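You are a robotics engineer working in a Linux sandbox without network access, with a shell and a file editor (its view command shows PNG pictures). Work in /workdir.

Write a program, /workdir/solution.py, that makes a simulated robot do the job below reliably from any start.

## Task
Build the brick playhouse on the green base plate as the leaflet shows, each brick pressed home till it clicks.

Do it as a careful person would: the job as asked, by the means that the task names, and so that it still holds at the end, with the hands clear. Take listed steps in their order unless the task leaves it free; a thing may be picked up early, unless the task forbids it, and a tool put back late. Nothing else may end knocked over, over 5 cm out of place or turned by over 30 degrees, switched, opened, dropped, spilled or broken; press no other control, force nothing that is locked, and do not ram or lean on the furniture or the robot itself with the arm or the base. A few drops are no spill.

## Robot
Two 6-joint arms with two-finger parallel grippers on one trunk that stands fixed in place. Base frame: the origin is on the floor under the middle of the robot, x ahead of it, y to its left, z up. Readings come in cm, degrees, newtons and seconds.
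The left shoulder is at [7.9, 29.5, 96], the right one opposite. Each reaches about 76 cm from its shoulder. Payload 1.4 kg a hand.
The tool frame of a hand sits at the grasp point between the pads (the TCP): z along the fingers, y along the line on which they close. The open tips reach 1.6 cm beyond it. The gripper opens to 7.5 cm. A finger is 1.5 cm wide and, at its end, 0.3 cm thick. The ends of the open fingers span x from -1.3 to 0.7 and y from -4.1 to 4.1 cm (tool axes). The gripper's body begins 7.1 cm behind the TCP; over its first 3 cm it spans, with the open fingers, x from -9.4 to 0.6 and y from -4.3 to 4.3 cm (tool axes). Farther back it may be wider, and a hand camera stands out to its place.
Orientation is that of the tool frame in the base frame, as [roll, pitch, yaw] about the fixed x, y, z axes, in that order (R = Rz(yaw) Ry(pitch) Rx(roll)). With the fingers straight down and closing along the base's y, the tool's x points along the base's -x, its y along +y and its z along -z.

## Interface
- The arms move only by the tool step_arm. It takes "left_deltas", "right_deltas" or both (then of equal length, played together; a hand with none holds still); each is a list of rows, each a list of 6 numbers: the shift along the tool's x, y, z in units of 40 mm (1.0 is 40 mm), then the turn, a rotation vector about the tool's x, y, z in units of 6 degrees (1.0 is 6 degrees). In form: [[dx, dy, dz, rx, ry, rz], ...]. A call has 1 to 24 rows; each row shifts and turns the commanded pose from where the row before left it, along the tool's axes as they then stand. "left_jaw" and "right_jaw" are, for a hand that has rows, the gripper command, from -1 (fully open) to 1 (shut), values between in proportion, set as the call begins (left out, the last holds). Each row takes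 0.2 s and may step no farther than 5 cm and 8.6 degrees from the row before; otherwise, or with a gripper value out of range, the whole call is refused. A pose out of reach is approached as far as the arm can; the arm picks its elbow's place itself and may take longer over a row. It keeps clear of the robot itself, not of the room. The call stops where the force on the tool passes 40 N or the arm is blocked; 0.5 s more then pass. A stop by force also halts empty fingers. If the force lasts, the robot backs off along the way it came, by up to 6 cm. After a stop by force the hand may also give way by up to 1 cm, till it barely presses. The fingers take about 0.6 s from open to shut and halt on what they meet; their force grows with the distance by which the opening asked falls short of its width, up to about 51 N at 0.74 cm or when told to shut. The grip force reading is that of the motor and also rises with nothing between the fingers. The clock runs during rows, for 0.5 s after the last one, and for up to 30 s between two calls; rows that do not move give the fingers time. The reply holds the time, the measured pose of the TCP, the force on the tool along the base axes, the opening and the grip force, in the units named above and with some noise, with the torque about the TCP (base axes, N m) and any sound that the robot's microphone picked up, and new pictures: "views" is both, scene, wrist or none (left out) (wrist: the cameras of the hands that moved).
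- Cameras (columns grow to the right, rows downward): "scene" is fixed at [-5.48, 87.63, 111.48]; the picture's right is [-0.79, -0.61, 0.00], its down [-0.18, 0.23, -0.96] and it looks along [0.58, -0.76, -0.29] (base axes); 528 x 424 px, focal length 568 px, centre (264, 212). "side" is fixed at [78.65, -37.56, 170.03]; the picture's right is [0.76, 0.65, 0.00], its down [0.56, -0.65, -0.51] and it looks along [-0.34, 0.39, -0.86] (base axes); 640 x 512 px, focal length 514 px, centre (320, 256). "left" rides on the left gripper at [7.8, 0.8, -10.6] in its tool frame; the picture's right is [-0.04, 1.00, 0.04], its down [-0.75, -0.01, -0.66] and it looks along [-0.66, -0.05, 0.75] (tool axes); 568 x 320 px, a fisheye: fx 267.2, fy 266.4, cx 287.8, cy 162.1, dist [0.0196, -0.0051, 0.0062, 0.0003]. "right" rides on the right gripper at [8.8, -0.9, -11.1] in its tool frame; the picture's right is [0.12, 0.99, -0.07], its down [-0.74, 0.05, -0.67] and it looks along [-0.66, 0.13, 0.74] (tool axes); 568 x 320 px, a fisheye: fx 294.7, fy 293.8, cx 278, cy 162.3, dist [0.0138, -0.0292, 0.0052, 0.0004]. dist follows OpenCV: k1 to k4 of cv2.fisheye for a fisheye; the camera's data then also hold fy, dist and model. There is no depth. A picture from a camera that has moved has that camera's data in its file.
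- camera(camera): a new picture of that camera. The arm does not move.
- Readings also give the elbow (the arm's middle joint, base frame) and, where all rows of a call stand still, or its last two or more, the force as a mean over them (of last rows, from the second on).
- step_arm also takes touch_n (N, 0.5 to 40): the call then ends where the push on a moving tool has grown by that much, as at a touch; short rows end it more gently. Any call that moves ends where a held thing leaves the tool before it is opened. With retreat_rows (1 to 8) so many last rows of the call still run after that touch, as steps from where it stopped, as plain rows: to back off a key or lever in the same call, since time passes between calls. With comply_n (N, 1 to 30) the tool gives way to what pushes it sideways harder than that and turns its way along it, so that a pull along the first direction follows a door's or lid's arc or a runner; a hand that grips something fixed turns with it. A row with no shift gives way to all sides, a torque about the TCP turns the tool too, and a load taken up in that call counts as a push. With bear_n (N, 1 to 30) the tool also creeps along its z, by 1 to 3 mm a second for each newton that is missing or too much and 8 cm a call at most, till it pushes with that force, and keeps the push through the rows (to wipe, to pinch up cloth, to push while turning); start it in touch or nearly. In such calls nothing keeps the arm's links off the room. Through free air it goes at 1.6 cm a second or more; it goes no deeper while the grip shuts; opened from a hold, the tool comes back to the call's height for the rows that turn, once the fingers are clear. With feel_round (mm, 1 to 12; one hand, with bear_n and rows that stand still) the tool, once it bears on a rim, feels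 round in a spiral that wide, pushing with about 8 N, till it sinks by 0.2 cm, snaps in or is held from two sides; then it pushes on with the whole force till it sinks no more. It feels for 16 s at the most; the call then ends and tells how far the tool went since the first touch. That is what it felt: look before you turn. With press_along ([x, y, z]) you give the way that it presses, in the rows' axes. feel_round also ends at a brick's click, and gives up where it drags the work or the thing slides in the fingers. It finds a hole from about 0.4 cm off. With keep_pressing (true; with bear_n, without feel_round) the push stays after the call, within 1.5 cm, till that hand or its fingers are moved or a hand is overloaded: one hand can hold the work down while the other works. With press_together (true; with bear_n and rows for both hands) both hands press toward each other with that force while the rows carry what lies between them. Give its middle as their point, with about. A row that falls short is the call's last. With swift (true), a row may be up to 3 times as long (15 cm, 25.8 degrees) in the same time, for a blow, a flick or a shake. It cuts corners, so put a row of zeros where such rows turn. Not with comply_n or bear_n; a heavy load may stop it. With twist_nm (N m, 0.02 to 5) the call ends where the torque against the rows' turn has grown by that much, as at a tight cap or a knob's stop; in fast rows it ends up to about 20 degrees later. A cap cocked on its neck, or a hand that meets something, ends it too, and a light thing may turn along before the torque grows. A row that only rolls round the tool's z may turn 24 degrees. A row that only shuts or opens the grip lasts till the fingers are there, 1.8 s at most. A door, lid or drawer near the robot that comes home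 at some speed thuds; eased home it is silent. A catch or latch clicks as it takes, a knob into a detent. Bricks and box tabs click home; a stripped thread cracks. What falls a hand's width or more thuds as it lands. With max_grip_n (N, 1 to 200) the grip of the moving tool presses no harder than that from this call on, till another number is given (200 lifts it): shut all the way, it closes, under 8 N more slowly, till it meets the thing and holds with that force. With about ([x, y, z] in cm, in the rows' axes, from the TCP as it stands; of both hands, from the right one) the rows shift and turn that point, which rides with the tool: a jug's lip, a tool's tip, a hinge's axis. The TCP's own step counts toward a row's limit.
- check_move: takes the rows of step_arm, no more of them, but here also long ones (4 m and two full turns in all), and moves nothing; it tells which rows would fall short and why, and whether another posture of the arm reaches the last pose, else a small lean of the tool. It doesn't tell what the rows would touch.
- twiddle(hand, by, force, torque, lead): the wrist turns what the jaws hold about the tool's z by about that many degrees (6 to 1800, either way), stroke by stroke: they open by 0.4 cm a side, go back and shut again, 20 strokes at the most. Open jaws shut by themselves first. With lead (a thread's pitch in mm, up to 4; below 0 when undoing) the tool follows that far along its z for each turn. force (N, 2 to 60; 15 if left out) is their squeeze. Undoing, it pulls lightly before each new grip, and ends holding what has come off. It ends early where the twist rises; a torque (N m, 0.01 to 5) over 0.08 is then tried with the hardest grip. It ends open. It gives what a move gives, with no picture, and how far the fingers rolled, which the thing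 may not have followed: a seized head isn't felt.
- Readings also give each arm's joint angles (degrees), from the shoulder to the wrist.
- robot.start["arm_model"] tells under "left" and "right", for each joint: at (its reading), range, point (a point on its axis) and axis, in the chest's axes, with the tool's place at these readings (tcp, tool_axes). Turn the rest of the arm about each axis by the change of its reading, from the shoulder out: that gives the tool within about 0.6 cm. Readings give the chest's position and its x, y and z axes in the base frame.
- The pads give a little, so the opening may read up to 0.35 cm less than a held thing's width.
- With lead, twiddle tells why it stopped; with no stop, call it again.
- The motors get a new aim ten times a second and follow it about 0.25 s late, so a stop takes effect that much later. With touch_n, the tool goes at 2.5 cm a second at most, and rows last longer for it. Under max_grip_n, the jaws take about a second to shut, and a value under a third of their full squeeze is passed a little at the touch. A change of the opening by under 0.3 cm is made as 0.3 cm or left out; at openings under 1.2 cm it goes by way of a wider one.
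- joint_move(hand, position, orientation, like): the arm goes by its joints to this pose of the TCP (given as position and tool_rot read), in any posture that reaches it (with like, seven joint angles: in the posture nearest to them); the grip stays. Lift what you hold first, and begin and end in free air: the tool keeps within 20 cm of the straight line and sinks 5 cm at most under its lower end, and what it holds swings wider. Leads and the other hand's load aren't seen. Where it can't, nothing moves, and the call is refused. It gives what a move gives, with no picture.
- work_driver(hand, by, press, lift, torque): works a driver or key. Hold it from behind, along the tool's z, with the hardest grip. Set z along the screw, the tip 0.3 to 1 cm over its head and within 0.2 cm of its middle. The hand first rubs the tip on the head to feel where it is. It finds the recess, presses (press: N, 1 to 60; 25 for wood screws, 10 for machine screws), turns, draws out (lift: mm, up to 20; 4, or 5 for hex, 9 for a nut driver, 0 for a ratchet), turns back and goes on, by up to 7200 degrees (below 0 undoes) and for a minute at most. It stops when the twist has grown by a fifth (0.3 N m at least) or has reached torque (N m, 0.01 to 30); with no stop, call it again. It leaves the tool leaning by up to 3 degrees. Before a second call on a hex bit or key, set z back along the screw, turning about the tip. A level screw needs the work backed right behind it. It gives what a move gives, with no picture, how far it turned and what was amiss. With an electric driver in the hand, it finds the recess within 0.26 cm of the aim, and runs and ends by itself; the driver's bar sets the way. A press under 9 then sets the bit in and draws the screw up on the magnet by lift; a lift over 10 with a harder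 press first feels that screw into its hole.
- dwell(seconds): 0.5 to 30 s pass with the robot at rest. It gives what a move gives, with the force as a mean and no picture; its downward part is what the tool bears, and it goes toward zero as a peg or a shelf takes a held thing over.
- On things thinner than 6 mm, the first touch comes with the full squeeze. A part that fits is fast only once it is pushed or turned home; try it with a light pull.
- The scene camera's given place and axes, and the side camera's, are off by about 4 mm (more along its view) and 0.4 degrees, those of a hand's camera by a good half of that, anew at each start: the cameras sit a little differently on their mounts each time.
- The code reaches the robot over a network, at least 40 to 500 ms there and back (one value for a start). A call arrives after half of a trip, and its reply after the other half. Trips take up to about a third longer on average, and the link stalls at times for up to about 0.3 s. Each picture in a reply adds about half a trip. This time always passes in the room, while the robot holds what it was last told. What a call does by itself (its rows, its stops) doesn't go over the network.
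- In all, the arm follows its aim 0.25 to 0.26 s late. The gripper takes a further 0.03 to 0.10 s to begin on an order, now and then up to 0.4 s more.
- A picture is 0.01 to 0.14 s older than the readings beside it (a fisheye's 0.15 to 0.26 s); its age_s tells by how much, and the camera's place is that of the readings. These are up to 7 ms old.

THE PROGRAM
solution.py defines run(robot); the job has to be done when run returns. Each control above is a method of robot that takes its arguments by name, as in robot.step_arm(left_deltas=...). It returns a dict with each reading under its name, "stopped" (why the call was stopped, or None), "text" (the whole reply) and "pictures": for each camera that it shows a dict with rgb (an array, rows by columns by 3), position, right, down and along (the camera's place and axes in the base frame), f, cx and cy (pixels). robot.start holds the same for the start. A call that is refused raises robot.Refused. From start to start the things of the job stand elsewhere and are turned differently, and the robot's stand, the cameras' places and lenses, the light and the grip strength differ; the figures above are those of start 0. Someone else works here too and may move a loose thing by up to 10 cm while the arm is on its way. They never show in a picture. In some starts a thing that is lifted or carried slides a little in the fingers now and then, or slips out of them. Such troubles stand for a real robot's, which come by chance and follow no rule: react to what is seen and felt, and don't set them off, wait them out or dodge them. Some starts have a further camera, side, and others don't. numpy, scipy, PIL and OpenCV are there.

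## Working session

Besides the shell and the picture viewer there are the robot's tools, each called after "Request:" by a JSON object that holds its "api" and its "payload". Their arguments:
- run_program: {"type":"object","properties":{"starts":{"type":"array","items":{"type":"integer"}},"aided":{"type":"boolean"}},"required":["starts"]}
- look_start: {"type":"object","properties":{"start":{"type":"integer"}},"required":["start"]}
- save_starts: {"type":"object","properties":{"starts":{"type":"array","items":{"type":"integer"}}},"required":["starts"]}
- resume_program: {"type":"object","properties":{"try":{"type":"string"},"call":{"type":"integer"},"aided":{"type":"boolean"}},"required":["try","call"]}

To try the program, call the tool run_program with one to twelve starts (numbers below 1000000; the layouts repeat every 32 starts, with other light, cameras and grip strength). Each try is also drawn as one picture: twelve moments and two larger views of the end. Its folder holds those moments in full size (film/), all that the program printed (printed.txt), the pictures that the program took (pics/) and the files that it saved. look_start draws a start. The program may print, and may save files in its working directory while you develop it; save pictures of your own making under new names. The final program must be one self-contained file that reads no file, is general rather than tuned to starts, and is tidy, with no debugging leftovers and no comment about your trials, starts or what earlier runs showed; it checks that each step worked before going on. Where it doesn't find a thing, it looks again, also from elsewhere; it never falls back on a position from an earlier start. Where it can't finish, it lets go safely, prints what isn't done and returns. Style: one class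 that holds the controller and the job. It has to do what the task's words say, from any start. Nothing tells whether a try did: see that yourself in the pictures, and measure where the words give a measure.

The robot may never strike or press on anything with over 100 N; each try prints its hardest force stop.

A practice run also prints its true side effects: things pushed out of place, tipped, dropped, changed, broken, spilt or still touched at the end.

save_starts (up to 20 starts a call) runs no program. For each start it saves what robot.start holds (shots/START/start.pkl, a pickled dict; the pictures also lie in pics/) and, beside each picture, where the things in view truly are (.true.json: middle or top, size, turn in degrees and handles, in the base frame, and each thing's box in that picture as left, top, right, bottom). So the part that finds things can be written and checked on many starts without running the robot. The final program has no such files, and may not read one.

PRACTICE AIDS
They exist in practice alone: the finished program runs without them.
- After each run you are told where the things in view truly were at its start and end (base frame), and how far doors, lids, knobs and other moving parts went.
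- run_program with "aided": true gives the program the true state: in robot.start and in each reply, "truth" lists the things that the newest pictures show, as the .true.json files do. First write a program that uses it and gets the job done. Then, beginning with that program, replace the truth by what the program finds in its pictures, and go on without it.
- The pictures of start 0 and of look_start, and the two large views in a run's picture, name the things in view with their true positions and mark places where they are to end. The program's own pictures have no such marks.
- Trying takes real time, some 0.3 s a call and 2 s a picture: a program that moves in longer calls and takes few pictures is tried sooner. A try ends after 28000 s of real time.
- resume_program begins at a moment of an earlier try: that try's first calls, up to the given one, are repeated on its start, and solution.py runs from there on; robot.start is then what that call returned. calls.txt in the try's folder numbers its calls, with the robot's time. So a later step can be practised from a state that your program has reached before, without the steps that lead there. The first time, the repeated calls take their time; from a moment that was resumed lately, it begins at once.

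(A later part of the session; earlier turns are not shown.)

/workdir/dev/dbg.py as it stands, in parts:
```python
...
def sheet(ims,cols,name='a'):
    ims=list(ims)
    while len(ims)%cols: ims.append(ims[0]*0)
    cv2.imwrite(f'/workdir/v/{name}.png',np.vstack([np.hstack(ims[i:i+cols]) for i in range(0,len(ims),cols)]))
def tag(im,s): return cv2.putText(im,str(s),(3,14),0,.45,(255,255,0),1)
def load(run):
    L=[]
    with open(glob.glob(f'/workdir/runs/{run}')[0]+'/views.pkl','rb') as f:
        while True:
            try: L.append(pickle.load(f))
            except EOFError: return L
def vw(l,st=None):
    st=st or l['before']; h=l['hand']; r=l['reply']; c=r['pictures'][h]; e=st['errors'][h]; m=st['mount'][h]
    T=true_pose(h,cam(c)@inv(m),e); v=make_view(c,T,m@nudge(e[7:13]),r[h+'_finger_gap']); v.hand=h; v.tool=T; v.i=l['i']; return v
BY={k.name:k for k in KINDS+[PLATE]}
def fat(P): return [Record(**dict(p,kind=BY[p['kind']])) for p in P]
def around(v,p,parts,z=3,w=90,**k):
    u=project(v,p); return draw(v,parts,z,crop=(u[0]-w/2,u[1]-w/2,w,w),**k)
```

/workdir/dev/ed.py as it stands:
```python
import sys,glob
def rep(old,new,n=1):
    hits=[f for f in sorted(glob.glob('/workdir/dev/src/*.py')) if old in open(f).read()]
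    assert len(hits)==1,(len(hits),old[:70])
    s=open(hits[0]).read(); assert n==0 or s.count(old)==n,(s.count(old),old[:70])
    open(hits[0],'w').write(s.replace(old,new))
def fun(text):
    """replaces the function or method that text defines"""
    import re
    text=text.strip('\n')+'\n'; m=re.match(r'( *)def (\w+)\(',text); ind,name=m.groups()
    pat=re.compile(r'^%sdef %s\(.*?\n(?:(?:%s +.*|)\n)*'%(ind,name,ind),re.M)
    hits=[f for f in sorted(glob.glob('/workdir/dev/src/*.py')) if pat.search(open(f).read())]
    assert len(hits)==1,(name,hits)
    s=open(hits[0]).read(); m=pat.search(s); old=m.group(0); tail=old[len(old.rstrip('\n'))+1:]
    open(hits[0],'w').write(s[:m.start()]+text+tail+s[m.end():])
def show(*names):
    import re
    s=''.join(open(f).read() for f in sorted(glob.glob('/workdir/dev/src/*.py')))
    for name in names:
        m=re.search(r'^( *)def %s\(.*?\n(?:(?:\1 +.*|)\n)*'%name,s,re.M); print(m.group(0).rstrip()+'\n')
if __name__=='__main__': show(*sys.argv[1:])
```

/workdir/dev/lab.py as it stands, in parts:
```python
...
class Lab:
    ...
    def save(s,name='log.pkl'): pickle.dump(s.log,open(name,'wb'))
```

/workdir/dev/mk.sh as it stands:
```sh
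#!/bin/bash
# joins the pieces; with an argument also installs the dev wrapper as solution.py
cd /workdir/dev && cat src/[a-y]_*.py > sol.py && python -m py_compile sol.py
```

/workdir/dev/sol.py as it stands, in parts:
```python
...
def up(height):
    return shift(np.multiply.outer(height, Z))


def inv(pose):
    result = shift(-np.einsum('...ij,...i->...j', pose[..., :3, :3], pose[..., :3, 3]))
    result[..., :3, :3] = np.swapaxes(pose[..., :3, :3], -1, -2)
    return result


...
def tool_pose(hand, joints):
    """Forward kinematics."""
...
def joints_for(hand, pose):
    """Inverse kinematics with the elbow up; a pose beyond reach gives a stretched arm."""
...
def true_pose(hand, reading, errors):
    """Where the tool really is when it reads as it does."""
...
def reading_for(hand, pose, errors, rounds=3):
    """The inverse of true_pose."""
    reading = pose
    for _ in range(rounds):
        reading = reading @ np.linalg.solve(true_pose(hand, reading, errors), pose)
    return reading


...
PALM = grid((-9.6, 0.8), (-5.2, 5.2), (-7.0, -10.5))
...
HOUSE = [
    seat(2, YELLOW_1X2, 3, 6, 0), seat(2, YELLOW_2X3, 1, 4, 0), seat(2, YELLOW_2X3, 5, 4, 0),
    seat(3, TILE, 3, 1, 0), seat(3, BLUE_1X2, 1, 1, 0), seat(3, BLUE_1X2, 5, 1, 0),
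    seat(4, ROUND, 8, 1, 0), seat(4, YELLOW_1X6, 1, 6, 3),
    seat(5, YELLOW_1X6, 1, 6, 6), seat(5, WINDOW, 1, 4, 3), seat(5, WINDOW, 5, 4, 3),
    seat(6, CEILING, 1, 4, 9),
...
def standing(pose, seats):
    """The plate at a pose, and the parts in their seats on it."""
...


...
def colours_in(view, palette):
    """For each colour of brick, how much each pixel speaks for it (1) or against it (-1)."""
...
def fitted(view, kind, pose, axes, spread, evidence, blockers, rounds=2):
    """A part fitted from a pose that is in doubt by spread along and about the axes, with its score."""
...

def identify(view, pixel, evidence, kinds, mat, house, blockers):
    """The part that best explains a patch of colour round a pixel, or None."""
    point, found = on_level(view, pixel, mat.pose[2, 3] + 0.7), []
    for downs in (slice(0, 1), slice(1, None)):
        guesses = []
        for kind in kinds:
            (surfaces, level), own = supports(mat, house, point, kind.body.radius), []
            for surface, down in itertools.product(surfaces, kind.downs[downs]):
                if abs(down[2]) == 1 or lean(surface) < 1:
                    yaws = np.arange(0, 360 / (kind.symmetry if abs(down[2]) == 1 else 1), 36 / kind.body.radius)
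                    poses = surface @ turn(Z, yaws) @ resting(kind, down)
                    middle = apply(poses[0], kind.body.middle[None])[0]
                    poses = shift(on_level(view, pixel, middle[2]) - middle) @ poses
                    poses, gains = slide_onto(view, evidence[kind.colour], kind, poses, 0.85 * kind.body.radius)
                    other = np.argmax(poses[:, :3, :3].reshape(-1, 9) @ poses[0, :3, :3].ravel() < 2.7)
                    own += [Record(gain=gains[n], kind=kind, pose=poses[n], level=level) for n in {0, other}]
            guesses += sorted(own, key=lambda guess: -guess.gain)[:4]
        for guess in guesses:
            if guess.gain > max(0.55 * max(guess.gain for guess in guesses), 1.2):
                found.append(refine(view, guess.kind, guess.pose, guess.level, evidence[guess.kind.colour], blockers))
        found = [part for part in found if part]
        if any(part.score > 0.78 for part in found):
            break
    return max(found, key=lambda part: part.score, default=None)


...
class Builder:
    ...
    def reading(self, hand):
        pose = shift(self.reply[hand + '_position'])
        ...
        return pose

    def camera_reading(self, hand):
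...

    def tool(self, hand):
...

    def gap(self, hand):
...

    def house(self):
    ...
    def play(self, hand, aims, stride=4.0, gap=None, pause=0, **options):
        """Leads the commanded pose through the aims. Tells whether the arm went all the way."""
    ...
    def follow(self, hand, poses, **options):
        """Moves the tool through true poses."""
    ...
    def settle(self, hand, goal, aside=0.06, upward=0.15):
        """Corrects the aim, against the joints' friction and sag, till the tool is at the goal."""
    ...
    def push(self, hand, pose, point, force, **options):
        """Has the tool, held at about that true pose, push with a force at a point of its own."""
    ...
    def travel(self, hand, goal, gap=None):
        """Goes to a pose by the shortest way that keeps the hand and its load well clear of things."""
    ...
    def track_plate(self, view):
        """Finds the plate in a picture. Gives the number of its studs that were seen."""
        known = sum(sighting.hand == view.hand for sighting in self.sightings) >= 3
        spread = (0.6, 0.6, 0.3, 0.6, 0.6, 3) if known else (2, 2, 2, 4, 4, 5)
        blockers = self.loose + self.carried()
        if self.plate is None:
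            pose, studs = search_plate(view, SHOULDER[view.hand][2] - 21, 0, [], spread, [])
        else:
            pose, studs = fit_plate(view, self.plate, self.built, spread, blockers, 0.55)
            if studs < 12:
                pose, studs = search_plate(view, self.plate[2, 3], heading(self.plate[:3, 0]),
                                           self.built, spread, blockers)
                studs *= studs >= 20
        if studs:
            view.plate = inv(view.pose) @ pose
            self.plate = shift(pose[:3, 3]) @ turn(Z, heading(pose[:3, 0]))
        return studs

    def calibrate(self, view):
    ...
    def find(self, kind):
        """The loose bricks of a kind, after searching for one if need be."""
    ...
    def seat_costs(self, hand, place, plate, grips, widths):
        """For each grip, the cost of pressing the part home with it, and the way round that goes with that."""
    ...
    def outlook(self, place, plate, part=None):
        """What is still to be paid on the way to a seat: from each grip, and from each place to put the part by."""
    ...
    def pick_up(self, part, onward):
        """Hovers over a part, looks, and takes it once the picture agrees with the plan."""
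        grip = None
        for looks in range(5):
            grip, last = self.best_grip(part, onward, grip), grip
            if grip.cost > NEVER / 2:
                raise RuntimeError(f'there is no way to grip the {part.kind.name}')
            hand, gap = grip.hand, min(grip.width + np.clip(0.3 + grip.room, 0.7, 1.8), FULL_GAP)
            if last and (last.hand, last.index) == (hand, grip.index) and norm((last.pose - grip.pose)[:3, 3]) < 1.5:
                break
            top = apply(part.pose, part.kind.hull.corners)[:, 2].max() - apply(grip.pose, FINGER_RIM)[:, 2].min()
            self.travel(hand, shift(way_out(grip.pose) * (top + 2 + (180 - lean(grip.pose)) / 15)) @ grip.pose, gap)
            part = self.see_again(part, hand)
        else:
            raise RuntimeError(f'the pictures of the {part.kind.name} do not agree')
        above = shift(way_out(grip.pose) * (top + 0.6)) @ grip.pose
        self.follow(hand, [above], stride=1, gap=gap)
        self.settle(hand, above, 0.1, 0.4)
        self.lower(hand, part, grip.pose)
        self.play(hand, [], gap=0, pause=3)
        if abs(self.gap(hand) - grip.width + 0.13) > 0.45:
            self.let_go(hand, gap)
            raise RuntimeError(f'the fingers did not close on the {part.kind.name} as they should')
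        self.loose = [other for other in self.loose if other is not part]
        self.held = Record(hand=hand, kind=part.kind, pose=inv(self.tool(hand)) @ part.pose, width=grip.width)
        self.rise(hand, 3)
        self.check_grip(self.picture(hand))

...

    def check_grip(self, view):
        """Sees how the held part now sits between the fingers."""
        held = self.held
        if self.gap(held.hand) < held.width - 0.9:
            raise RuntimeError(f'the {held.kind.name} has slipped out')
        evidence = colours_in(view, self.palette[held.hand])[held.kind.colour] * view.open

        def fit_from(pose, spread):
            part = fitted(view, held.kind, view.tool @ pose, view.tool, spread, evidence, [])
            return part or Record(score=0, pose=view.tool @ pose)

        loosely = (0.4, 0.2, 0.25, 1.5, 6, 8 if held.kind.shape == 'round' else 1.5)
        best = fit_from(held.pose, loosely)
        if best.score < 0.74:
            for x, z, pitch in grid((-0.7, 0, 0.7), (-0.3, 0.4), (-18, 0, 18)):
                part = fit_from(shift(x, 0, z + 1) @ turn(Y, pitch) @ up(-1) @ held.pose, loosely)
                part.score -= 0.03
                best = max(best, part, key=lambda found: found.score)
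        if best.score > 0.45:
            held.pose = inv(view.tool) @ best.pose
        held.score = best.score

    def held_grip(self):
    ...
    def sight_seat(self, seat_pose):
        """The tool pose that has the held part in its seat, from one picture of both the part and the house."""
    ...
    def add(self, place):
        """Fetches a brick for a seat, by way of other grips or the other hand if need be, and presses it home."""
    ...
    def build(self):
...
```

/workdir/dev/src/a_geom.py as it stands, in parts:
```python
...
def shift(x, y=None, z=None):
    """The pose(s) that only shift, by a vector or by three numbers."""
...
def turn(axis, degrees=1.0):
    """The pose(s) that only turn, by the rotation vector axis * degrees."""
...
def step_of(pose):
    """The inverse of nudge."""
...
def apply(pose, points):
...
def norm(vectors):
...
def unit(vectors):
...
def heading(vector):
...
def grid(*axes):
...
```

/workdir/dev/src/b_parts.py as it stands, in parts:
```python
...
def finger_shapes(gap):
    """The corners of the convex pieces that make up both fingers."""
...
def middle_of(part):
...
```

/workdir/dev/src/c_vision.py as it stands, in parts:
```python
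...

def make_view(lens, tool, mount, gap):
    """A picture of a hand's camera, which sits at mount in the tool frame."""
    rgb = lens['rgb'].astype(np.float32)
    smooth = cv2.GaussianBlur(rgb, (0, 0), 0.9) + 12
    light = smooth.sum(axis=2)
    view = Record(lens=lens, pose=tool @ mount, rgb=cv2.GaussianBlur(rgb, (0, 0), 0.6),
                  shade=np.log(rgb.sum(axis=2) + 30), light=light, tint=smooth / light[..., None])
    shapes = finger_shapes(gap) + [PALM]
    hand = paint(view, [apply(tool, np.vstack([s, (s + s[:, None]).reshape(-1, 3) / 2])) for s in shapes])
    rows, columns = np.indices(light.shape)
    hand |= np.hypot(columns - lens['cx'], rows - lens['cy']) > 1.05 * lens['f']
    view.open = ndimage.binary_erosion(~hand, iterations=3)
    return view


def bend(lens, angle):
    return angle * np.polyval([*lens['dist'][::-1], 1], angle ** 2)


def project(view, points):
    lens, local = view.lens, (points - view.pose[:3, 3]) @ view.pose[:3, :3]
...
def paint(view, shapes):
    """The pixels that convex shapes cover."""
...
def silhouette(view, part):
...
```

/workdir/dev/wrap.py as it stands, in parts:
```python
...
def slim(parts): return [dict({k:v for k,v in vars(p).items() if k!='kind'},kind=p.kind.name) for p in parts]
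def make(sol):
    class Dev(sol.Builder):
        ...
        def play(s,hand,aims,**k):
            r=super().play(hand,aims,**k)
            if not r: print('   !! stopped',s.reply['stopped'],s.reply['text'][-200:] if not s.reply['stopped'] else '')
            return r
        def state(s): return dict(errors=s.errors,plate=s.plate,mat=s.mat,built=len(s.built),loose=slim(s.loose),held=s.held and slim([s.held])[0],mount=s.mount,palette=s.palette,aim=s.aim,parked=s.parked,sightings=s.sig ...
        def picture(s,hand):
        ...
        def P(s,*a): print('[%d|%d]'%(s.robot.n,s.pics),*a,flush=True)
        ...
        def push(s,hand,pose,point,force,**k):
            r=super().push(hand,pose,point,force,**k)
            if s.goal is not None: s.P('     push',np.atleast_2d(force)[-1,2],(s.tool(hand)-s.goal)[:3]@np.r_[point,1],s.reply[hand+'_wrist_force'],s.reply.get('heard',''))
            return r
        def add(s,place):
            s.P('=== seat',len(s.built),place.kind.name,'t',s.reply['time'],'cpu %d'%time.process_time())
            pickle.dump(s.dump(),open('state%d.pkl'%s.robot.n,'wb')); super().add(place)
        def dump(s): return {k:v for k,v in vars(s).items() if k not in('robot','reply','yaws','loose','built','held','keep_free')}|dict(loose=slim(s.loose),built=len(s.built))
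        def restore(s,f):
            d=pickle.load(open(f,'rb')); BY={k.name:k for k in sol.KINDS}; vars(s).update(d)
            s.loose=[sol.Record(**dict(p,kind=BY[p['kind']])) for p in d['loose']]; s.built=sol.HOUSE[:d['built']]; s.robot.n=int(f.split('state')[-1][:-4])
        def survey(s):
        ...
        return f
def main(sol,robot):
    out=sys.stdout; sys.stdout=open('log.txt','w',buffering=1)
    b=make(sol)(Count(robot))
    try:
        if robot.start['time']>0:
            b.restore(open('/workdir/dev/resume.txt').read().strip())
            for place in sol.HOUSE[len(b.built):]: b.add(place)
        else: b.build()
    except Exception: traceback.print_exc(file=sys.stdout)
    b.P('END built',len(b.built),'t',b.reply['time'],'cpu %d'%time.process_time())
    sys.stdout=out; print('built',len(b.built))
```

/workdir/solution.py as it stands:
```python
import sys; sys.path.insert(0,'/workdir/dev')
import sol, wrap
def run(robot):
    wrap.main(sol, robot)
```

```bash
cd /workdir/dev
cat > e1.py <<'E'
from ed import *
fun('''
def make_view(lens, tool, mount, gap):
    """A picture of a hand's camera, which sits at mount in the tool frame."""
    rgb = lens['rgb'].astype(np.float32)
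    smooth = cv2.GaussianBlur(rgb, (0, 0), 0.9) + 12
    light = smooth.sum(axis=2)
    view = Record(lens=lens, tool=tool, pose=tool @ mount, rgb=cv2.GaussianBlur(rgb, (0, 0), 0.6),
                  shade=np.log(rgb.sum(axis=2) + 30), light=light, tint=smooth / light[..., None])
    view.open = past_hand(view, gap)
    return view


def past_hand(view, gap):
    """The pixels that show neither the hand, with its fingers that far apart, nor the lens's dim rim."""
    shapes = finger_shapes(gap) + [PALM]
    hand = paint(view, [apply(view.tool, np.vstack([s, (s + s[:, None]).reshape(-1, 3) / 2])) for s in shapes])
    rows, columns = np.indices(hand.shape)
    hand |= np.hypot(columns - view.lens['cx'], rows - view.lens['cy']) > 1.05 * view.lens['f']
    return ndimage.binary_erosion(~hand, iterations=3)
''')
rep('''def identify(view, pixel''','''def between_pads(kind, pose):
    """A part's pose in the tool frame once the pads have turned it square to themselves and centred it."""
    closing = pose[1, :3]
    face = np.eye(3)[np.abs(closing).argmax()] * closing
    if kind.shape == 'round' and not face[2]:
        face = closing * (1, 1, 0)
    axis, middle = np.cross(pose[:3, :3] @ unit(face), Y), apply(pose, kind.hull.middle[None])[0]
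    return shift(middle * (1, 0, 1)) @ turn(unit(axis), np.degrees(np.arcsin(norm(axis)))) @ shift(-middle) @ pose


def fit_held(view, held, palette, house):
    """The held part as a picture shows it: where it was, unless another place between the pads is clearly better."""
    view = Record(**{**vars(view), 'open': past_hand(view, held.width + 0.7)})
    evidence = colours_in(view, palette)[held.kind.colour] * view.open
    for part in house[1:]:
        evidence[silhouette(view, part) & (evidence > 0) & (part.kind.colour == held.kind.colour)] = 0
    spin = 8 if held.kind.shape == 'round' else 0.05

    def fit_from(pose, doubt, handicap):
        part = fitted(view, held.kind, view.tool @ pose, view.tool, (doubt, 0.2, doubt, 0.05, 12 * doubt ** 1.5, spin),
                      evidence, house[1:], 1 + (doubt > 0.2)) or Record(score=0, pose=view.tool @ pose)
        return Record(score=part.score - handicap, pose=inv(view.tool) @ part.pose)

    found = [fit_from(held.pose, held.doubt, 0), fit_from(held.pose, 0.5, 0.025)]
    if max(part.score for part in found) < held.score - 0.05:
        found += [fit_from(shift(x, 0, z + 1) @ turn(Y, pitch) @ up(-1) @ held.pose, 0.5, 0.04)
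                  for x, z, pitch in grid((-0.7, 0, 0.7), (-0.3, 0.4), (-16, 0, 16))]
    return max(found, key=lambda part: part.score)


def identify(view, pixel''')
fun('''
    def check_grip(self, view):
        """Sees how the held part now sits between the fingers."""
        held = self.held
        if self.gap(held.hand) < held.width - 0.9:
            raise RuntimeError(f'the {held.kind.name} has slipped out')
        found = fit_held(view, held, self.palette[held.hand], standing(view.pose @ view.plate, self.built))
        if found.score > 0.45:
            held.pose, held.doubt = found.pose, 0.08
        held.score = max(found.score, 0.75)
''')
rep('''        if studs:
            view.plate = inv(view.pose) @ pose
            self.plate = shift(pose[:3, 3]) @ turn(Z, heading(pose[:3, 0]))
        return studs''','''        if studs:
            self.plate = shift(pose[:3, 3]) @ turn(Z, heading(pose[:3, 0]))
        if self.plate is not None:
            view.plate = inv(view.pose) @ (pose if studs else self.plate)
        return studs''')
rep('''        self.held = Record(hand=hand, kind=part.kind, pose=inv(self.tool(hand)) @ part.pose, width=grip.width)''',
'''        self.held = Record(hand=hand, kind=part.kind, width=grip.width, doubt=0.15, score=0.8,
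                           pose=between_pads(part.kind, inv(self.tool(hand)) @ part.pose))''')
E
python e1.py && sh mk.sh && cat > t1.py <<'E'
from dbg import *
L=load('013*'); ims=[]; held=None
for i,l in enumerate(L[:75]):
    st=l['before']
    if not st['held']: held=None; continue
    if held is None:
        held=fat([st['held']])[0]; held.pose=between_pads(held.kind,held.pose); held.doubt=.15; held.score=.8; p0=held.pose
    v=vw(l); t=time.time(); H=standing(l['plate'],HOUSE[:st['built']])
    f=fit_held(v,held,st['palette'][v.hand],H); held.pose,held.doubt,held.score=f.pose,.08,max(f.score,.75)
    print(i,held.kind.name,'%.2f'%f.score,step_of(inv(shift(p0[:3,3]))@f.pose@inv(p0)@shift(p0[:3,3])),'%.2f s'%(time.time()-t))
    h=Record(kind=held.kind,pose=v.tool@held.pose)
    if i in (24,26,41,50,57,59,61,63): ims.append(tag(around(Record(**{**vars(v),'open':past_hand(v,held.width+.7)}),middle_of(h),[h],z=3,w=120,label=False,blockers=H[1:]),i))
sheet(ims,4)
E
python t1.py
```

```text
24 yellow 1x2 brick 0.56 [-0.04  0.01  0.06 -0.01 -1.87  0.  ] 0.17 s
25 yellow 1x2 brick 0.72 [-0.03  0.01  0.05 -0.01 -1.87  0.  ] 0.04 s
26 yellow 1x2 brick 0.72 [-0.02  0.01  0.03 -0.01 -1.82 -0.  ] 0.03 s
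27 yellow 1x2 brick 0.72 [-0.01  0.01  0.02 -0.   -1.8  -0.  ] 0.03 s
28 yellow 1x2 brick 0.72 [-0.01  0.01  0.01 -0.   -1.77 -0.  ] 0.03 s
29 yellow 1x2 brick 0.71 [-0.01  0.01  0.01 -0.   -1.77 -0.01] 0.04 s
30 yellow 1x2 brick 0.71 [-0.    0.01  0.   -0.   -1.75 -0.01] 0.04 s
31 yellow 1x2 brick 0.73 [ 0.01  0.01 -0.   -0.   -1.73 -0.01] 0.04 s
32 yellow 1x2 brick 0.71 [ 0.    0.01  0.   -0.01 -1.75 -0.01] 0.04 s
33 yellow 1x2 brick 0.71 [-0.01  0.01  0.02 -0.01 -1.79 -0.01] 0.03 s
34 yellow 1x2 brick 0.72 [-0.01  0.01  0.04 -0.01 -1.84 -0.01] 0.04 s
35 yellow 1x2 brick 0.74 [-0.02  0.01  0.04 -0.01 -1.87 -0.01] 0.03 s
36 yellow 1x2 brick 0.76 [-0.02  0.01  0.04 -0.01 -1.87 -0.02] 0.03 s
37 yellow 1x2 brick 0.73 [-0.03  0.01  0.05 -0.01 -1.9  -0.02] 0.03 s
39 yellow 2x3 brick 0.82 [-0.04  0.02  0.08  0.01  0.09 -0.01] 0.04 s
40 yellow 2x3 brick 0.81 [-0.04  0.01  0.09  0.01  0.08 -0.02] 0.04 s
41 yellow 2x3 brick 0.79 [-0.05  0.01  0.1   0.01  0.1  -0.02] 0.04 s
48 yellow 2x3 brick 0.68 [-0.14  0.18 -0.13  0.   -0.07 -0.  ] 0.21 s
49 yellow 2x3 brick 0.70 [-0.04  0.19 -0.24  0.02  1.29 -0.03] 0.04 s
50 yellow 2x3 brick 0.73 [-0.01  0.19 -0.26  0.03  1.28 -0.05] 0.04 s
51 yellow 2x3 brick 0.71 [-0.02  0.19 -0.27  0.04  1.33 -0.07] 0.04 s
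52 yellow 2x3 brick 0.74 [-0.02  0.19 -0.26  0.05  1.34 -0.08] 0.04 s
54 grey tile 0.68 [-0.03  0.19 -0.04  0.    1.26 -0.  ] 0.32 s
57 grey tile 0.66 [ 0.01  0.    0.12 -0.   -0.29  0.  ] 0.32 s
58 grey tile 0.76 [ 0.    0.02  0.13 -0.   -0.36  0.01] 0.05 s
59 grey tile 0.71 [-0.02  0.02  0.14 -0.   -0.4   0.01] 0.05 s
60 grey tile 0.71 [-0.04  0.02  0.15 -0.   -0.31  0.01] 0.05 s
61 grey tile 0.67 [-0.06  0.03  0.18 -0.   -0.24  0.01] 0.33 s
62 grey tile 0.71 [-0.05  0.01  0.18 -0.   -0.28  0.02] 0.05 s
63 grey tile 0.68 [-0.09  0.02  0.2  -0.    1.17  0.02] 0.33 s
64 grey tile 0.72 [-0.09  0.01  0.2  -0.    1.22  0.02] 0.05 s
65 grey tile 0.69 [-0.08  0.01  0.18 -0.    1.17  0.02] 0.33 s
66 grey tile 0.72 [-0.08  0.01  0.19 -0.    1.2   0.02] 0.05 s
67 grey tile 0.70 [-0.1   0.02  0.19 -0.    1.25  0.02] 0.33 s
68 grey tile 0.66 [-0.1   0.01  0.2  -0.    1.27  0.03] 0.32 s
69 grey tile 0.71 [-0.1   0.01  0.2  -0.    1.31  0.03] 0.04 s
70 grey tile 0.72 [-0.12 -0.    0.21 -0.    1.42  0.03] 0.04 s
71 grey tile 0.69 [-0.12  0.01  0.21 -0.01  1.49  0.03] 0.32 s
72 grey tile 0.67 [-0.15 -0.    0.2  -0.01 -0.78  0.03] 0.31 s
73 grey tile 0.66 [-0.15  0.    0.18 -0.   -0.8   0.03] 0.31 s
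74 grey tile 0.67 [-0.15 -0.01  0.18 -0.   -0.75  0.03] 0.31 s
```

View /workdir/v/a.png

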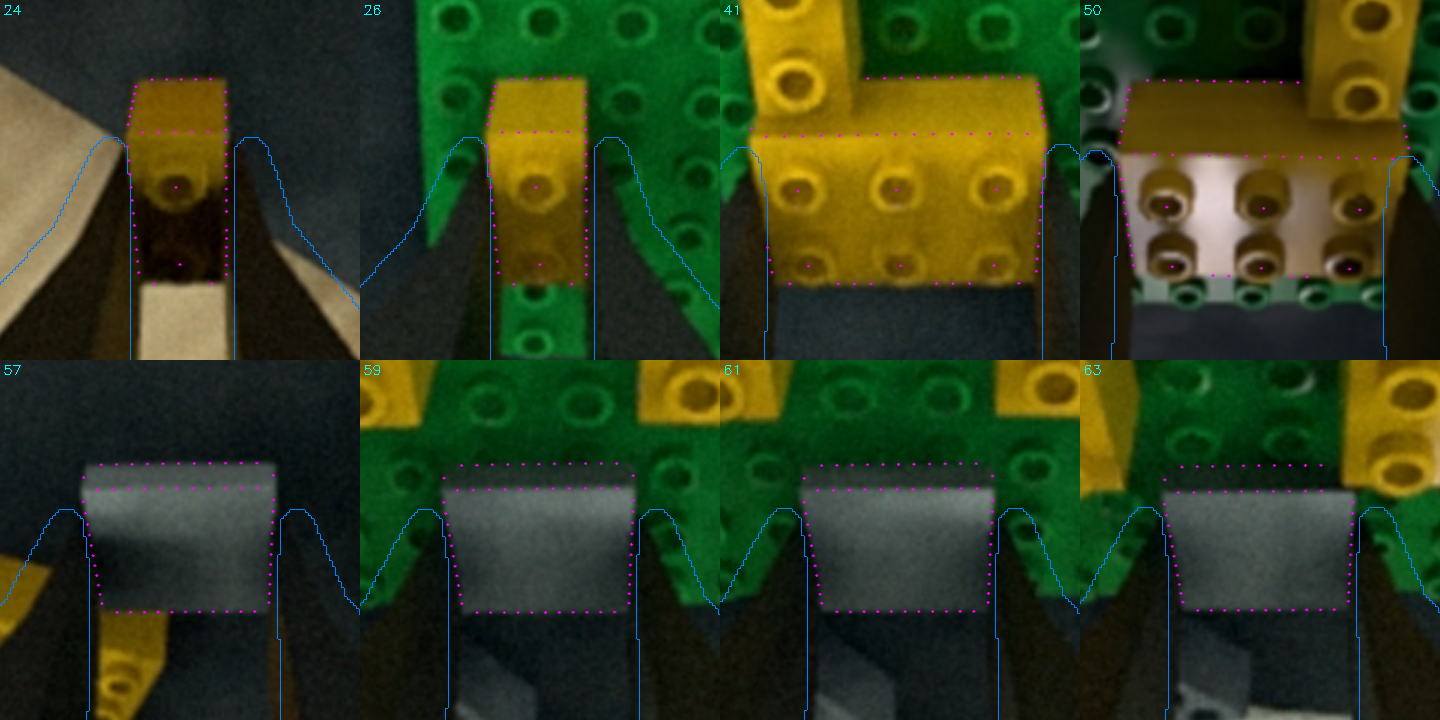

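```bash
cd /workdir/dev && python - <<'E'
s=open('wrap.py').read()
s=s.replace("""            if not r: print('   !! stopped'""","""            with open('calls.pkl','ab') as f: pickle.dump(dict(n=s.robot.n,hand=hand,aim=s.aim[hand],aims=np.array(aims),reading=s.reading(hand),ok=r,k=k,reply={a:b for a,b in s.reply.items() if a not in('pictures','truth')}),f)
            if not r: print('   !! stopped'""")
s=s.replace("|dict(loose=slim(s.loose),built=len(s.built))","|dict(loose=slim(s.loose),built=len(s.built),held=s.held and slim([s.held])[0])\n        def save(s): pickle.dump(s.dump(),open('state%d.pkl'%s.robot.n,'wb'))")
s=s.replace("pickle.dump(s.dump(),open('state%d.pkl'%s.robot.n,'wb')); super().add(place)","s.save(); super().add(place)")
s=s.replace("s.built=sol.HOUSE[:d['built']];","s.built=sol.HOUSE[:d['built']]; s.held=d.get('held') and sol.Record(**dict(d['held'],kind=BY[d['held']['kind']]));")
s=s.replace("def main(sol,robot):","def main(sol,robot,job=None):")
s=s.replace("""            for place in sol.HOUSE[len(b.built):]: b.add(place)
        else: b.build()""","""        if job: job(b)
        elif robot.start['time']>0:
            for place in sol.HOUSE[len(b.built):]: b.add(place)
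        else: b.build()""")
open('wrap.py','w').write(s)
s=open('dbg.py').read()
s=s.replace("def load(run):","def load(run,name='views'):").replace("+'/views.pkl'","+f'/{name}.pkl'")
open('dbg.py','w').write(s)
E
cat > ../solution.py <<'E'
import sys; sys.path.insert(0,'/workdir/dev')
import sol, wrap
from sol import *
def job(b):
    place=HOUSE[1]
    parts=b.find(place.kind); part=max(parts,key=lambda p:p.pose[1,3])
    b.pick_up(part,b.outlook(place,b.plate,part).onward)
    held=b.held; hand=held.hand
    cost,wr=b.seat_costs(hand,place,b.plate,b.held_grip(),held.width); sp=place.pose@wr[0]
    b.travel(hand,up(1.8)@b.plate@sp@inv(held.pose))
    goal=b.sight_seat(sp); b.settle(hand,up(1.4)@goal,.08,.3); goal=b.sight_seat(sp); b.save()
    def off(g): return ((b.tool(hand)-g)@held.pose)[:3,3]
    def step(g,gain=1):
        j=joints_for(hand,np.array([b.aim[hand],reading_for(hand,g,b.errors[hand]),b.reading(hand)]))
        b.play(hand,[tool_pose(hand,j[0]+gain*(j[1]-j[2]))],stride=.25)
    for o in ((.3,0),(-.3,0),(0,.3),(0,-.3),(.2,0),(-.2,0),(0,.2),(0,-.2),(.1,0),(-.1,0),(0,.1),(0,-.1),(0,0)):
        g=shift(*o,0)@goal; b.P('--- offset',o)
        for h in (1.0,.75,.55):
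            step(up(h)@g); b.P('    h',h,off(g))
        step(up(.3)@g); b.P('    touch',off(goal),b.reply[hand+'_wrist_force'])
        rest=true_pose(hand,b.aim[hand],b.errors[hand])
        b.push(hand,rest,held.pose[:3,3],-4*Z,stride=.6); b.P('    4N',off(goal),b.reply[hand+'_wrist_force'],b.reply.get('heard'))
        b.sight_seat(sp)
        b.follow(hand,[rest,up(1.8)@goal],stride=1)
        goal=b.sight_seat(sp)
def run(robot):
    wrap.main(sol, robot, job)
E
echo /workdir/runs/013_start5/state58.pkl > resume.txt
```

```text
(no output)
```

Request:
{"api": "resume_program", "payload": {"try": "013_start5", "call": 58, "aided": true}}

```text
start 5: the program crashed; ended at 158 s after 0 calls; force stops 0; side effects: none; picture: runs/014_start5/film.png
truly, at the start (base frame, cm): green base plate middle [42.1, 5.0, 74.7], turned -90.0 degrees; yellow two-by-three brick middle [45.8, 40.3, 75.4], turned -121.0 degrees; yellow two-by-three brick middle [30.4, -4.9, 75.4], turned 169.0 degrees; yellow one-by-two brick middle [40.2, 42.9, 75.4], turned -54.0 degrees; grey two-by-two building tile middle [50.1, -22.4, 74.5], turned -177.0 degrees; blue one-by-two brick middle [30.0, 38.8, 75.4], turned 171.0 degrees; blue one-by-two brick middle [32.2, 8.4, 75.4], turned 154.0 degrees; yellow one-by-six brick middle [30.1, -36.1, 75.4], turned 7.0 degrees; red round brick middle [26.6, -25.5, 75.4], turned 116.0 degrees; yellow one-by-six brick middle [31.0, -13.8, 75.4], turned 82.0 degrees; white one-by-two window frame middle [30.9, 31.3, 76.3], turned 91.0 degrees; white one-by-two window frame middle [45.4, -10.0, 76.3], turned 35.0 degrees; white three-by-six building plate middle [35.0, 22.5, 74.7], turned 82.0 degrees; yellow two-by-three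 brick middle [38.6, -47.4, 74.5], turned 88.0 degrees; orange two-by-three sloped brick middle [26.8, -11.5, 75.4], turned 171.0 degrees; orange two-by-three sloped brick middle [44.5, -36.1, 75.4], turned -54.0 degrees
truly, at the end (base frame, cm): green base plate middle [42.1, 5.0, 74.7], turned -90.0 degrees; yellow two-by-three brick middle [45.8, 40.3, 75.4], turned -121.0 degrees; yellow two-by-three brick middle [30.4, -4.9, 75.4], turned 169.0 degrees; yellow one-by-two brick middle [40.2, 42.9, 75.4], turned -54.0 degrees; grey two-by-two building tile middle [50.1, -22.4, 74.5], turned -177.0 degrees; blue one-by-two brick middle [30.0, 38.8, 75.4], turned 171.0 degrees; blue one-by-two brick middle [32.2, 8.4, 75.4], turned 154.0 degrees; yellow one-by-six brick middle [30.1, -36.1, 75.4], turned 7.0 degrees; red round brick middle [26.6, -25.5, 75.4], turned 116.0 degrees; yellow one-by-six brick middle [31.0, -13.8, 75.4], turned 82.0 degrees; white one-by-two window frame middle [30.9, 31.3, 76.3], turned 91.0 degrees; white one-by-two window frame middle [45.4, -10.0, 76.3], turned 35.0 degrees; white three-by-six building plate middle [35.0, 22.5, 74.7], turned 82.0 degrees; yellow two-by-three brick middle [38.6, -47.4, 74.5], turned 88.0 degrees; orange two-by-three sloped brick middle [26.8, -11.5, 75.4], turned 171.0 degrees; orange two-by-three sloped brick middle [44.5, -36.1, 75.4], turned -54.0 degrees
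Traceback (most recent call last):
  File "solution.py", line 27, in run
    wrap.main(sol, robot, job)
    ~~~~~~~~~^^^^^^^^^^^^^^^^^
  File "/workdir/dev/wrap.py", line 66, in main
    b=make(sol)(Count(robot))
  File "/workdir/dev/sol.py", line 1036, in __init__
    self.mount = {hand: inv(self.reading(hand)) @ self.camera_reading(hand) for hand in SIDE}
                                                  ~~~~~~~~~~~~~~~~~~~^^^^^^
  File "/workdir/dev/sol.py", line 1053, in camera_reading
    lens = self.reply['pictures'][hand]
           ~~~~~~~~~~~~~~~~~~~~~~^^^^^^
KeyError: 'right'
```

```bash
cd /workdir/dev && python - <<'E'
s=open('wrap.py').read()
s=s.replace("        def state(s):","        def camera_reading(s,h): return super().camera_reading(h) if h in s.reply.get('pictures',{}) else np.eye(4)\n        def state(s):")
open('wrap.py','w').write(s)
E
```

```text
(no output)
```

Request:
{"api": "resume_program", "payload": {"try": "013_start5", "call": 58, "aided": true}}

```text
start 5: the program ran to its end; ended at 326 s after 124 calls; force stops 0; side effects: playhouse is still touched; picture: runs/015_start5/film.png
truly, at the start (base frame, cm): green base plate middle [42.1, 5.0, 74.7], turned -90.0 degrees; yellow two-by-three brick middle [45.8, 40.3, 75.4], turned -121.0 degrees; yellow two-by-three brick middle [30.4, -4.9, 75.4], turned 169.0 degrees; yellow one-by-two brick middle [40.2, 42.9, 75.4], turned -54.0 degrees; grey two-by-two building tile middle [50.1, -22.4, 74.5], turned -177.0 degrees; blue one-by-two brick middle [30.0, 38.8, 75.4], turned 171.0 degrees; blue one-by-two brick middle [32.2, 8.4, 75.4], turned 154.0 degrees; yellow one-by-six brick middle [30.1, -36.1, 75.4], turned 7.0 degrees; red round brick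 middle [26.6, -25.5, 75.4], turned 116.0 degrees; yellow one-by-six brick middle [31.0, -13.8, 75.4], turned 82.0 degrees; white one-by-two window frame middle [30.9, 31.3, 76.3], turned 91.0 degrees; white one-by-two window frame middle [45.4, -10.0, 76.3], turned 35.0 degrees; white three-by-six building plate middle [35.0, 22.5, 74.7], turned 82.0 degrees; yellow two-by-three brick middle [38.6, -47.4, 74.5], turned 88.0 degrees; orange two-by-three sloped brick middle [26.8, -11.5, 75.4], turned 171.0 degrees; orange two-by-three sloped brick middle [44.5, -36.1, 75.4], turned -54.0 degrees
truly, at the end (base frame, cm): green base plate middle [41.4, 5.1, 75.2], turned -90.0 degrees; yellow two-by-three brick middle [39.1, 0.3, 77.1], turned 180.0 degrees; yellow two-by-three brick middle [30.4, -4.9, 75.4], turned 169.0 degrees; yellow one-by-two brick middle [40.2, 42.9, 75.4], turned -54.0 degrees; grey two-by-two building tile middle [50.1, -22.4, 74.5], turned -177.0 degrees; blue one-by-two brick middle [30.0, 38.8, 75.4], turned 171.0 degrees; blue one-by-two brick middle [32.2, 8.4, 75.4], turned 154.0 degrees; yellow one-by-six brick middle [30.1, -36.1, 75.4], turned 7.0 degrees; red round brick middle [26.6, -25.5, 75.4], turned 116.0 degrees; yellow one-by-six brick middle [31.0, -13.8, 75.4], turned 82.0 degrees; white one-by-two window frame middle [30.9, 31.3, 76.3], turned 91.0 degrees; white one-by-two window frame middle [45.4, -10.0, 76.3], turned 35.0 degrees; white three-by-six building plate middle [35.0, 22.5, 74.7], turned 82.0 degrees; yellow two-by-three brick middle [38.6, -47.4, 74.5], turned 88.0 degrees; orange two-by-three sloped brick middle [26.8, -11.5, 75.4], turned 171.0 degrees; orange two-by-three sloped brick middle [44.5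, -36.1, 75.4], turned -54.0 degrees
built 0
```

```bash
cd /workdir; grep -v "held sc" runs/015_start5/log.txt | cut -c1-120 | sed 's/^\[[0-9|]*\] *//' | awk '{printf "%s%s", $0, (/seat off/ && prev ~ /seat off/ ? "\n" : " | "); prev=$0}' | tr -s ' '
```

```text
pick yellow 2x3 brick [45.74 40.21 75.11] lean 0 sc 0.89 | grip left sc 0.87 slant 0 miss [0.19 0.09 0.11] {'left': 0.06} | seat off [-1.22 -0.01 0.79] | seat off [-0.04 0.08 1.32]
--- offset (0.3, 0) | h 1.0 [-0.09 -0.05 1.11] | h 0.75 [ 0.04 -0.08 0.89] | h 0.55 [0.05 0.06 0.57] | touch [0.36 0.06 0.41] [0.5, -0.5, -0.2] | 4N [ 0.3 -0.01 0.32] [2.1, -3.5, 7.0] None | seat off [0.37 0.06 0.4 ] | seat off [0.09 0.26 1.18]
--- offset (-0.3, 0) | h 1.0 [-0.04 0.03 1.3 ] | h 0.75 [ 0.05 -0.1 1.21] | h 0.55 [ 0.07 -0.1 0.67] | touch [-0.24 -0.13 0.35] [-0.1, 0.6, 0.3] | 4N [-0.27 -0.12 0.25] [-1.6, 1.3, 5.6] None | seat off [-0.26 -0.12 0.38] | seat off [-0.31 -0.01 1.37]
--- offset (0, 0.3) | h 1.0 [ 0.05 -0.07 1.15] | h 0.75 [ 0.03 -0.1 1.08] | h 0.55 [0.06 0. 0.63] | touch [-0. 0.29 0.35] [-0.5, -0.9, 0.1] | 4N [-0.01 0.26 0.3 ] [2.8, -3.7, 3.0] None | seat off [0.02 0.3 0.39] | seat off [-0.09 0.5 1.32]
--- offset (0, -0.3) | h 1.0 [ 0.22 -0.27 1.71] | h 0.75 [-0.06 -0.11 0.65] | h 0.55 [0.03 0.05 0.62] | touch [-0.09 -0.4 0.35] [-4.9, 5.1, 1.1] | 4N [-0.07 -0.43 0.31] [1.2, -1.3, 5.5] None | seat off [-0.09 -0.43 0.37] | seat off [-0.31 -0.15 1.38]
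--- offset (0.2, 0) | h 1.0 [-0.02 -0.08 1.53] | h 0.75 [ 0.08 -0.02 0.77] | h 0.55 [-0.1 0.01 0.52] | touch [0.18 0.09 0.36] [-0.8, 1.6, 0.8] | 4N [ 0.16 -0. 0.32] [-0.4, -0.8, 4.4] None | seat off [0.28 0.11 0.41] | seat off [0.06 0.28 1.36]
--- offset (-0.2, 0) | h 1.0 [-0.02 0.01 1.13] | h 0.75 [ 0.08 -0.14 0.92] | h 0.55 [0.06 0.06 0.72] | touch [-0.17 -0.13 0.46] [2.1, -1.5, 0.8] | 4N [-0.28 -0.17 0.26] [-0.4, 1.0, 3.9] None | seat off [-0.22 -0.12 0.38] | seat off [-0.41 0.15 1.22]
--- offset (0, 0.2) | h 1.0 [ 0.19 -0.2 1.62] | h 0.75 [ 0.01 -0.1 0.86] | h 0.55 [ 0.1 -0.15 0.76] | touch [0.04 0.12 0.34] [-1.2, -1.0, 3.7] | 4N [-0. 0.12 0.29] [1.5, -1.5, 8.1] None | seat off [0.01 0.11 0.4 ] | seat off [-0.17 0.31 1.26]
--- offset (0, -0.2) | h 1.0 [ 0.38 -0.28 1.79] | h 0.75 [-0.13 0. 0.52] | h 0.55 [-0.07 -0.02 0.5 ] | touch [ 0.15 -0.21 0.37] [5.4, -6.8, -1.7] | 4N [ 0.03 -0.29 0.27] [-1.5, 1.0, 3.1] None | seat off [ 0.05 -0.3 0.39] | seat off [-0.23 -0.02 1.3 ]
--- offset (0.1, 0) | h 1.0 [ 0.05 -0.19 1.48] | h 0.75 [ 0.01 -0.06 0.97] | h 0.55 [ 0.02 -0.01 0.58] | touch [ 0.12 -0.01 0.3 ] [4.0, -4.8, -1.9] | 4N [ 0.01 -0.1 0.16] [-1.3, 0.7, 4.9] None | seat off [-0. -0.05 0.27] | seat off [ 0. -0.04 0.32]
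--- offset (-0.1, 0) | h 1.0 [ 0.04 -0.05 1.19] | h 0.75 [-0.02 -0.03 0.95] | h 0.55 [ 0.12 -0.1 0.86] | touch [-0.03 -0.05 0.42] [-2.5, 1.7, 0.4] | 4N [-0.36 0.06 -0.3 ] [-0.5, 1.0, 0.1] None | seat off [-0.24 0.34 0.44] | seat off [-0.14 0.49 2. ]
--- offset (0, 0.1) | h 1.0 [ 0.2 -0.1 1.62] | h 0.75 [ 0.03 -0.05 0.72] | h 0.55 [ 0.03 -0.1 0.54] | touch [-0.01 0.03 0.4 ] [-2.1, 2.4, -0.1] | 4N [-0.06 -0.01 0.37] [-0.3, 0.4, 4.2] None | seat off [0.05 0.05 0.4 ] | seat off [-0.32 0.16 1.15]
--- offset (0, -0.1) | h 1.0 [ 0.03 -0.13 1.31] | h 0.75 [ 0.12 -0.09 0.99] | h 0.55 [ 0.02 -0.04 0.63] | touch [ 0.05 -0.07 0.35] [1.7, -1.3, 0.5] | 4N [-0.02 -0.14 0.26] [1.2, -2.0, 5.5] None | seat off [-0.05 -0.16 0.37] | seat off [-0.2 -0.01 1.41]
--- offset (0, 0) | h 1.0 [-0.06 -0.09 1.33] | h 0.75 [ 0.02 -0.16 0.94] | h 0.55 [ 0.1 -0.03 0.75] | touch [ 0.07 -0.02 0.31] [4.8, -5.4, -0.9] | 4N [-0.01 -0.06 0.15] [-0.2, 0.4, 5.3] None | seat off [ 0. -0.05 0.27] | seat off [ 0. -0.03 0.33]
END built 0 t 325.3 cpu 3 | 
```

```bash
cd /workdir/dev
cat > t1.py <<'E'
from dbg import *
C=load('015*','calls'); prev=None
for c in C[8:62]:
    q=joints_for(c['hand'],c['reading']); a=joints_for(c['hand'],c['aim'])
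    if prev is not None: print(c['n'],'dcmd',a-pa,'dq',q-prev,'lead',a-q)
    prev=q; pa=a
E
python t1.py | tr -s ' ' | sed 's/0\././g'
```

```text
68 dcmd [. . . . . .] dq [-.03 .05 -.07 -.05 .07 -.03] lead [-.08 -.75 .52 -.26 -.05 .1 ]
69 dcmd [ 56.29 8.02 -12.3 4.24 -.96 -2.85] dq [ 56.41 7.2 -11.72 3.94 -1.12 -2.71] lead [-.2 .06 -.06 .05 .1 -.04]
70 dcmd [. . . . . .] dq [ .11 .11 -.1 .13 .14 .01] lead [-.31 -.05 .04 -.08 -.04 -.05]
71 dcmd [-.92 1.28 -3.74 2.25 .04 -.54] dq [-1. .79 -3.14 2.06 .01 -.5 ] lead [-.24 .45 -.56 .11 -.01 -.09]
72 dcmd [-.07 .61 -1.07 .5 .03 -.11] dq [-.05 .75 -1.31 .5 -.07 -.05] lead [-.26 .31 -.32 .11 .09 -.16]
73 dcmd [-.03 -.02 .05 .08 .09 -.08] dq [-.15 -. -.02 -.05 .07 -.05] lead [-.15 .29 -.25 .24 .11 -.18]
74 dcmd [ .09 -.02 .06 .12 .03 -.03] dq [ .12 -.12 .25 -.14 .15 -.38] lead [-.17 .4 -.44 .5 -.01 .17]
75 dcmd [-. .08 -.15 .24 -.1 .29] dq [-.05 .33 -.28 .6 -.21 .36] lead [-.12 .15 -.31 .14 .1 .11]
76 dcmd [ .04 -.19 .09 -.27 .08 -.01] dq [ .17 -.08 -.18 -.24 .35 -.04] lead [-.25 .04 -.05 .11 -.17 .13]
77 dcmd [-.11 -.13 .24 -.07 -.21 .02] dq [-.24 .23 -.15 .42 -.49 -.13] lead [-.12 -.32 .35 -.38 .1 .29]
78 dcmd [. . . . . .] dq [ .02 -.09 .16 -.13 .07 .02] lead [-.14 -.23 .19 -.25 .03 .26]
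79 dcmd [-.1 .69 -.59 -.43 .33 .03] dq [-.05 -.04 .48 -1.16 .13 -.06] lead [-.19 .5 -.88 .48 .23 .36]
80 dcmd [-.05 .94 -.89 .33 .2 .09] dq [-.11 .78 -.97 .33 -. .29] lead [-.13 .66 -.8 .48 .43 .16]
81 dcmd [ .06 .33 .23 -.32 .2 -.2 ] dq [ .13 .28 .34 -.41 .64 -.06] lead [-.2 .71 -.92 .58 -.01 .03]
82 dcmd [-.07 .27 .06 -.29 -.44 -.13] dq [-.09 .65 -.85 .56 -.21 .02] lead [-.19 .33 -. -.27 -.24 -.12]
83 dcmd [-. 1.24 .58 -.88 -.81 -.01] dq [ . .07 .03 -.1 -.28 -.1 ] lead [-.19 1.49 .55 -1.05 -.77 -.03]
84 dcmd [. . . . . .] dq [ .02 -.09 .16 -.14 .07 .02] lead [-.21 1.59 .39 -.91 -.83 -.06]
85 dcmd [ .46 -3.79 .34 2.13 .82 .23] dq [ .19 -1.28 .4 1.24 .07 .1 ] lead [ .05 -.92 .33 -.02 -.09 .07]
86 dcmd [. . . . . .] dq [ . .01 .01 -.02 . . ] lead [ .05 -.93 .32 -. -.09 .07]
87 dcmd [ .54 -.75 1.8 -1.53 -.06 .37] dq [ .49 -1.55 2.56 -1.78 -.23 .27] lead [ .1 -.12 -.43 .24 .08 .18]
88 dcmd [ .05 1.01 -.57 -.15 .17 .1 ] dq [ .05 .25 -.29 -.17 .07 .05] lead [ .1 .64 -.72 .27 .17 .23]
89 dcmd [-. .94 -.14 -.29 .1 .05] dq [ .04 1.03 -.62 .02 .14 .05] lead [ .05 .55 -.24 -.04 .13 .23]
90 dcmd [-.04 .13 .65 -.69 -.05 . ] dq [ .03 .15 .45 -.74 -. .03] lead [-.02 .52 -.04 .01 .08 .2 ]
91 dcmd [-. 1.22 .57 -.89 -.81 -.01] dq [-.01 -.06 .33 -.34 -.07 .08] lead [-.01 1.8 .21 -.54 -.66 .11]
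92 dcmd [. . . . . .] dq [ .01 .01 -.04 .03 -. .01] lead [-.02 1.79 .25 -.57 -.66 .1 ]
93 dcmd [-.31 -2.45 -2.59 3.85 .68 -.48] dq [-.3 -.1 -2.35 3.43 .16 -.38] lead [-.03 -.56 .02 -.15 -.13 -. ]
94 dcmd [. . . . . .] dq [ .12 .1 -.1 -. -. .02] lead [-.15 -.66 .12 -.15 -.13 -.03]
95 dcmd [-.62 -.65 1.99 -2.09 -.18 -.32] dq [-.55 -1.02 2.31 -2.36 -.07 -.47] lead [-.23 -.29 -.2 .13 -.24 .12]
96 dcmd [-.07 .59 -.14 -.12 -.11 .15] dq [-.12 .41 -.65 .45 -.35 .19] lead [-.19 -.11 .31 -.45 .01 .08]
97 dcmd [ .04 .35 .65 -.89 .25 -.04] dq [-.08 -.04 1.13 -1.3 .07 -.09] lead [-.06 .27 -.17 -.03 .18 .13]
98 dcmd [ .13 .61 -.31 .02 .18 .05] dq [ .1 .24 .22 -.39 .07 . ] lead [-.03 .64 -.71 .38 .29 .17]
99 dcmd [-. 1.23 .58 -.85 -.82 -. ] dq [-.08 .07 -.06 -.01 -.28 -.08] lead [ .05 1.8 -.07 -.46 -.25 .25]
100 dcmd [. . . . . .] dq [ .04 .01 .05 -.06 -. .04] lead [ .01 1.79 -.12 -.4 -.25 .21]
101 dcmd [ .31 -2.17 -2.68 3.83 .64 .13] dq [ .13 -.06 -2.33 3.45 .36 .25] lead [ .19 -.32 -.47 -.02 .03 .09]
102 dcmd [. . . . . .] dq [ . .03 .14 -.17 -. . ] lead [ .19 -.34 -.61 .14 .03 .09]
103 dcmd [ .66 .96 -1.2 -.54 .15 .44] dq [ .65 .1 -1.36 -.43 -.02 .12] lead [ .2 .52 -.45 .03 .2 .41]
104 dcmd [ .01 1.07 .35 -.51 .17 .32] dq [ .25 1. .74 -1.02 .42 .47] lead [-.04 .59 -.84 .54 -.06 .27]
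105 dcmd [-.24 .24 -.24 .2 -.25 -.14] dq [-.33 .26 -.44 .46 -.28 -.12] lead [ .05 .57 -.64 .28 -.03 .25]
106 dcmd [ .08 .2 .37 -.65 .03 -.02] dq [ .27 .38 -.08 -.23 .07 .07] lead [-.14 .39 -.19 -.14 -.07 .15]
107 dcmd [-. 1.24 .58 -.88 -.8 -.01] dq [-.05 -.07 .19 -.26 -.14 -.05] lead [-.09 1.69 .2 -.76 -.73 .2 ]
108 dcmd [. . . . . .] dq [ . -.01 -.01 .02 . . ] lead [-.09 1.7 .21 -.77 -.73 .2 ]
109 dcmd [-.29 -3.66 .1 2.41 .83 -.49] dq [-.23 -1.59 .59 1.28 .15 -.13] lead [-.15 -.37 -.28 .36 -.05 -.16]
110 dcmd [. . . . . .] dq [ .01 .04 -.02 -.01 -. .01] lead [-.16 -.41 -.26 .37 -.05 -.17]
111 dcmd [-.65 .71 -.54 -.43 -.19 -.46] dq [-.45 .23 -.83 .24 .08 -.46] lead [-.36 .07 .04 -.3 -.32 -.17]
112 dcmd [-.2 .69 .48 -1.07 -.27 . ] dq [-.39 .22 1.23 -1.8 -.64 -.3 ] lead [-.17 .55 -.71 .43 .05 .13]
113 dcmd [ .19 .64 -.6 .42 .36 .3 ] dq [ .26 .3 .11 -.06 .35 .36] lead [-.24 .89 -1.42 .91 .06 .06]
114 dcmd [-.07 .56 -.54 .09 .01 -.07] dq [-.13 .35 -.27 .06 . -.03] lead [-.18 1.1 -1.69 .93 .07 .03]
115 dcmd [-. 1.24 .58 -.89 -.81 -.01] dq [-.02 .56 -.98 .71 -.28 -.02] lead [-.16 1.78 -.13 -.68 -.46 .03]
116 dcmd [. . . . . .] dq [-.02 -.01 -.01 .01 . -.02] lead [-.14 1.79 -.12 -.69 -.46 .05]
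117 dcmd [ .41 -3.77 .46 2. .75 .12] dq [ .21 -1.43 .39 1.25 .22 -.09] lead [ .06 -.55 -.05 .07 .07 .25]
118 dcmd [. . . . . .] dq [-.01 .02 -.03 .02 -. .09] lead [ .07 -.57 -.01 .05 .07 .16]
119 dcmd [ .53 -.48 1.7 -1.83 .16 .4 ] dq [ .49 -.65 1.7 -1.68 .05 .48] lead [ .12 -.4 -.02 -.09 .18 .08]
120 dcmd [ .04 .38 .18 -.54 .1 -.08] dq [ .16 .08 .33 -.83 .28 -.05] lead [ . -.1 -.17 .2 . .06]
```

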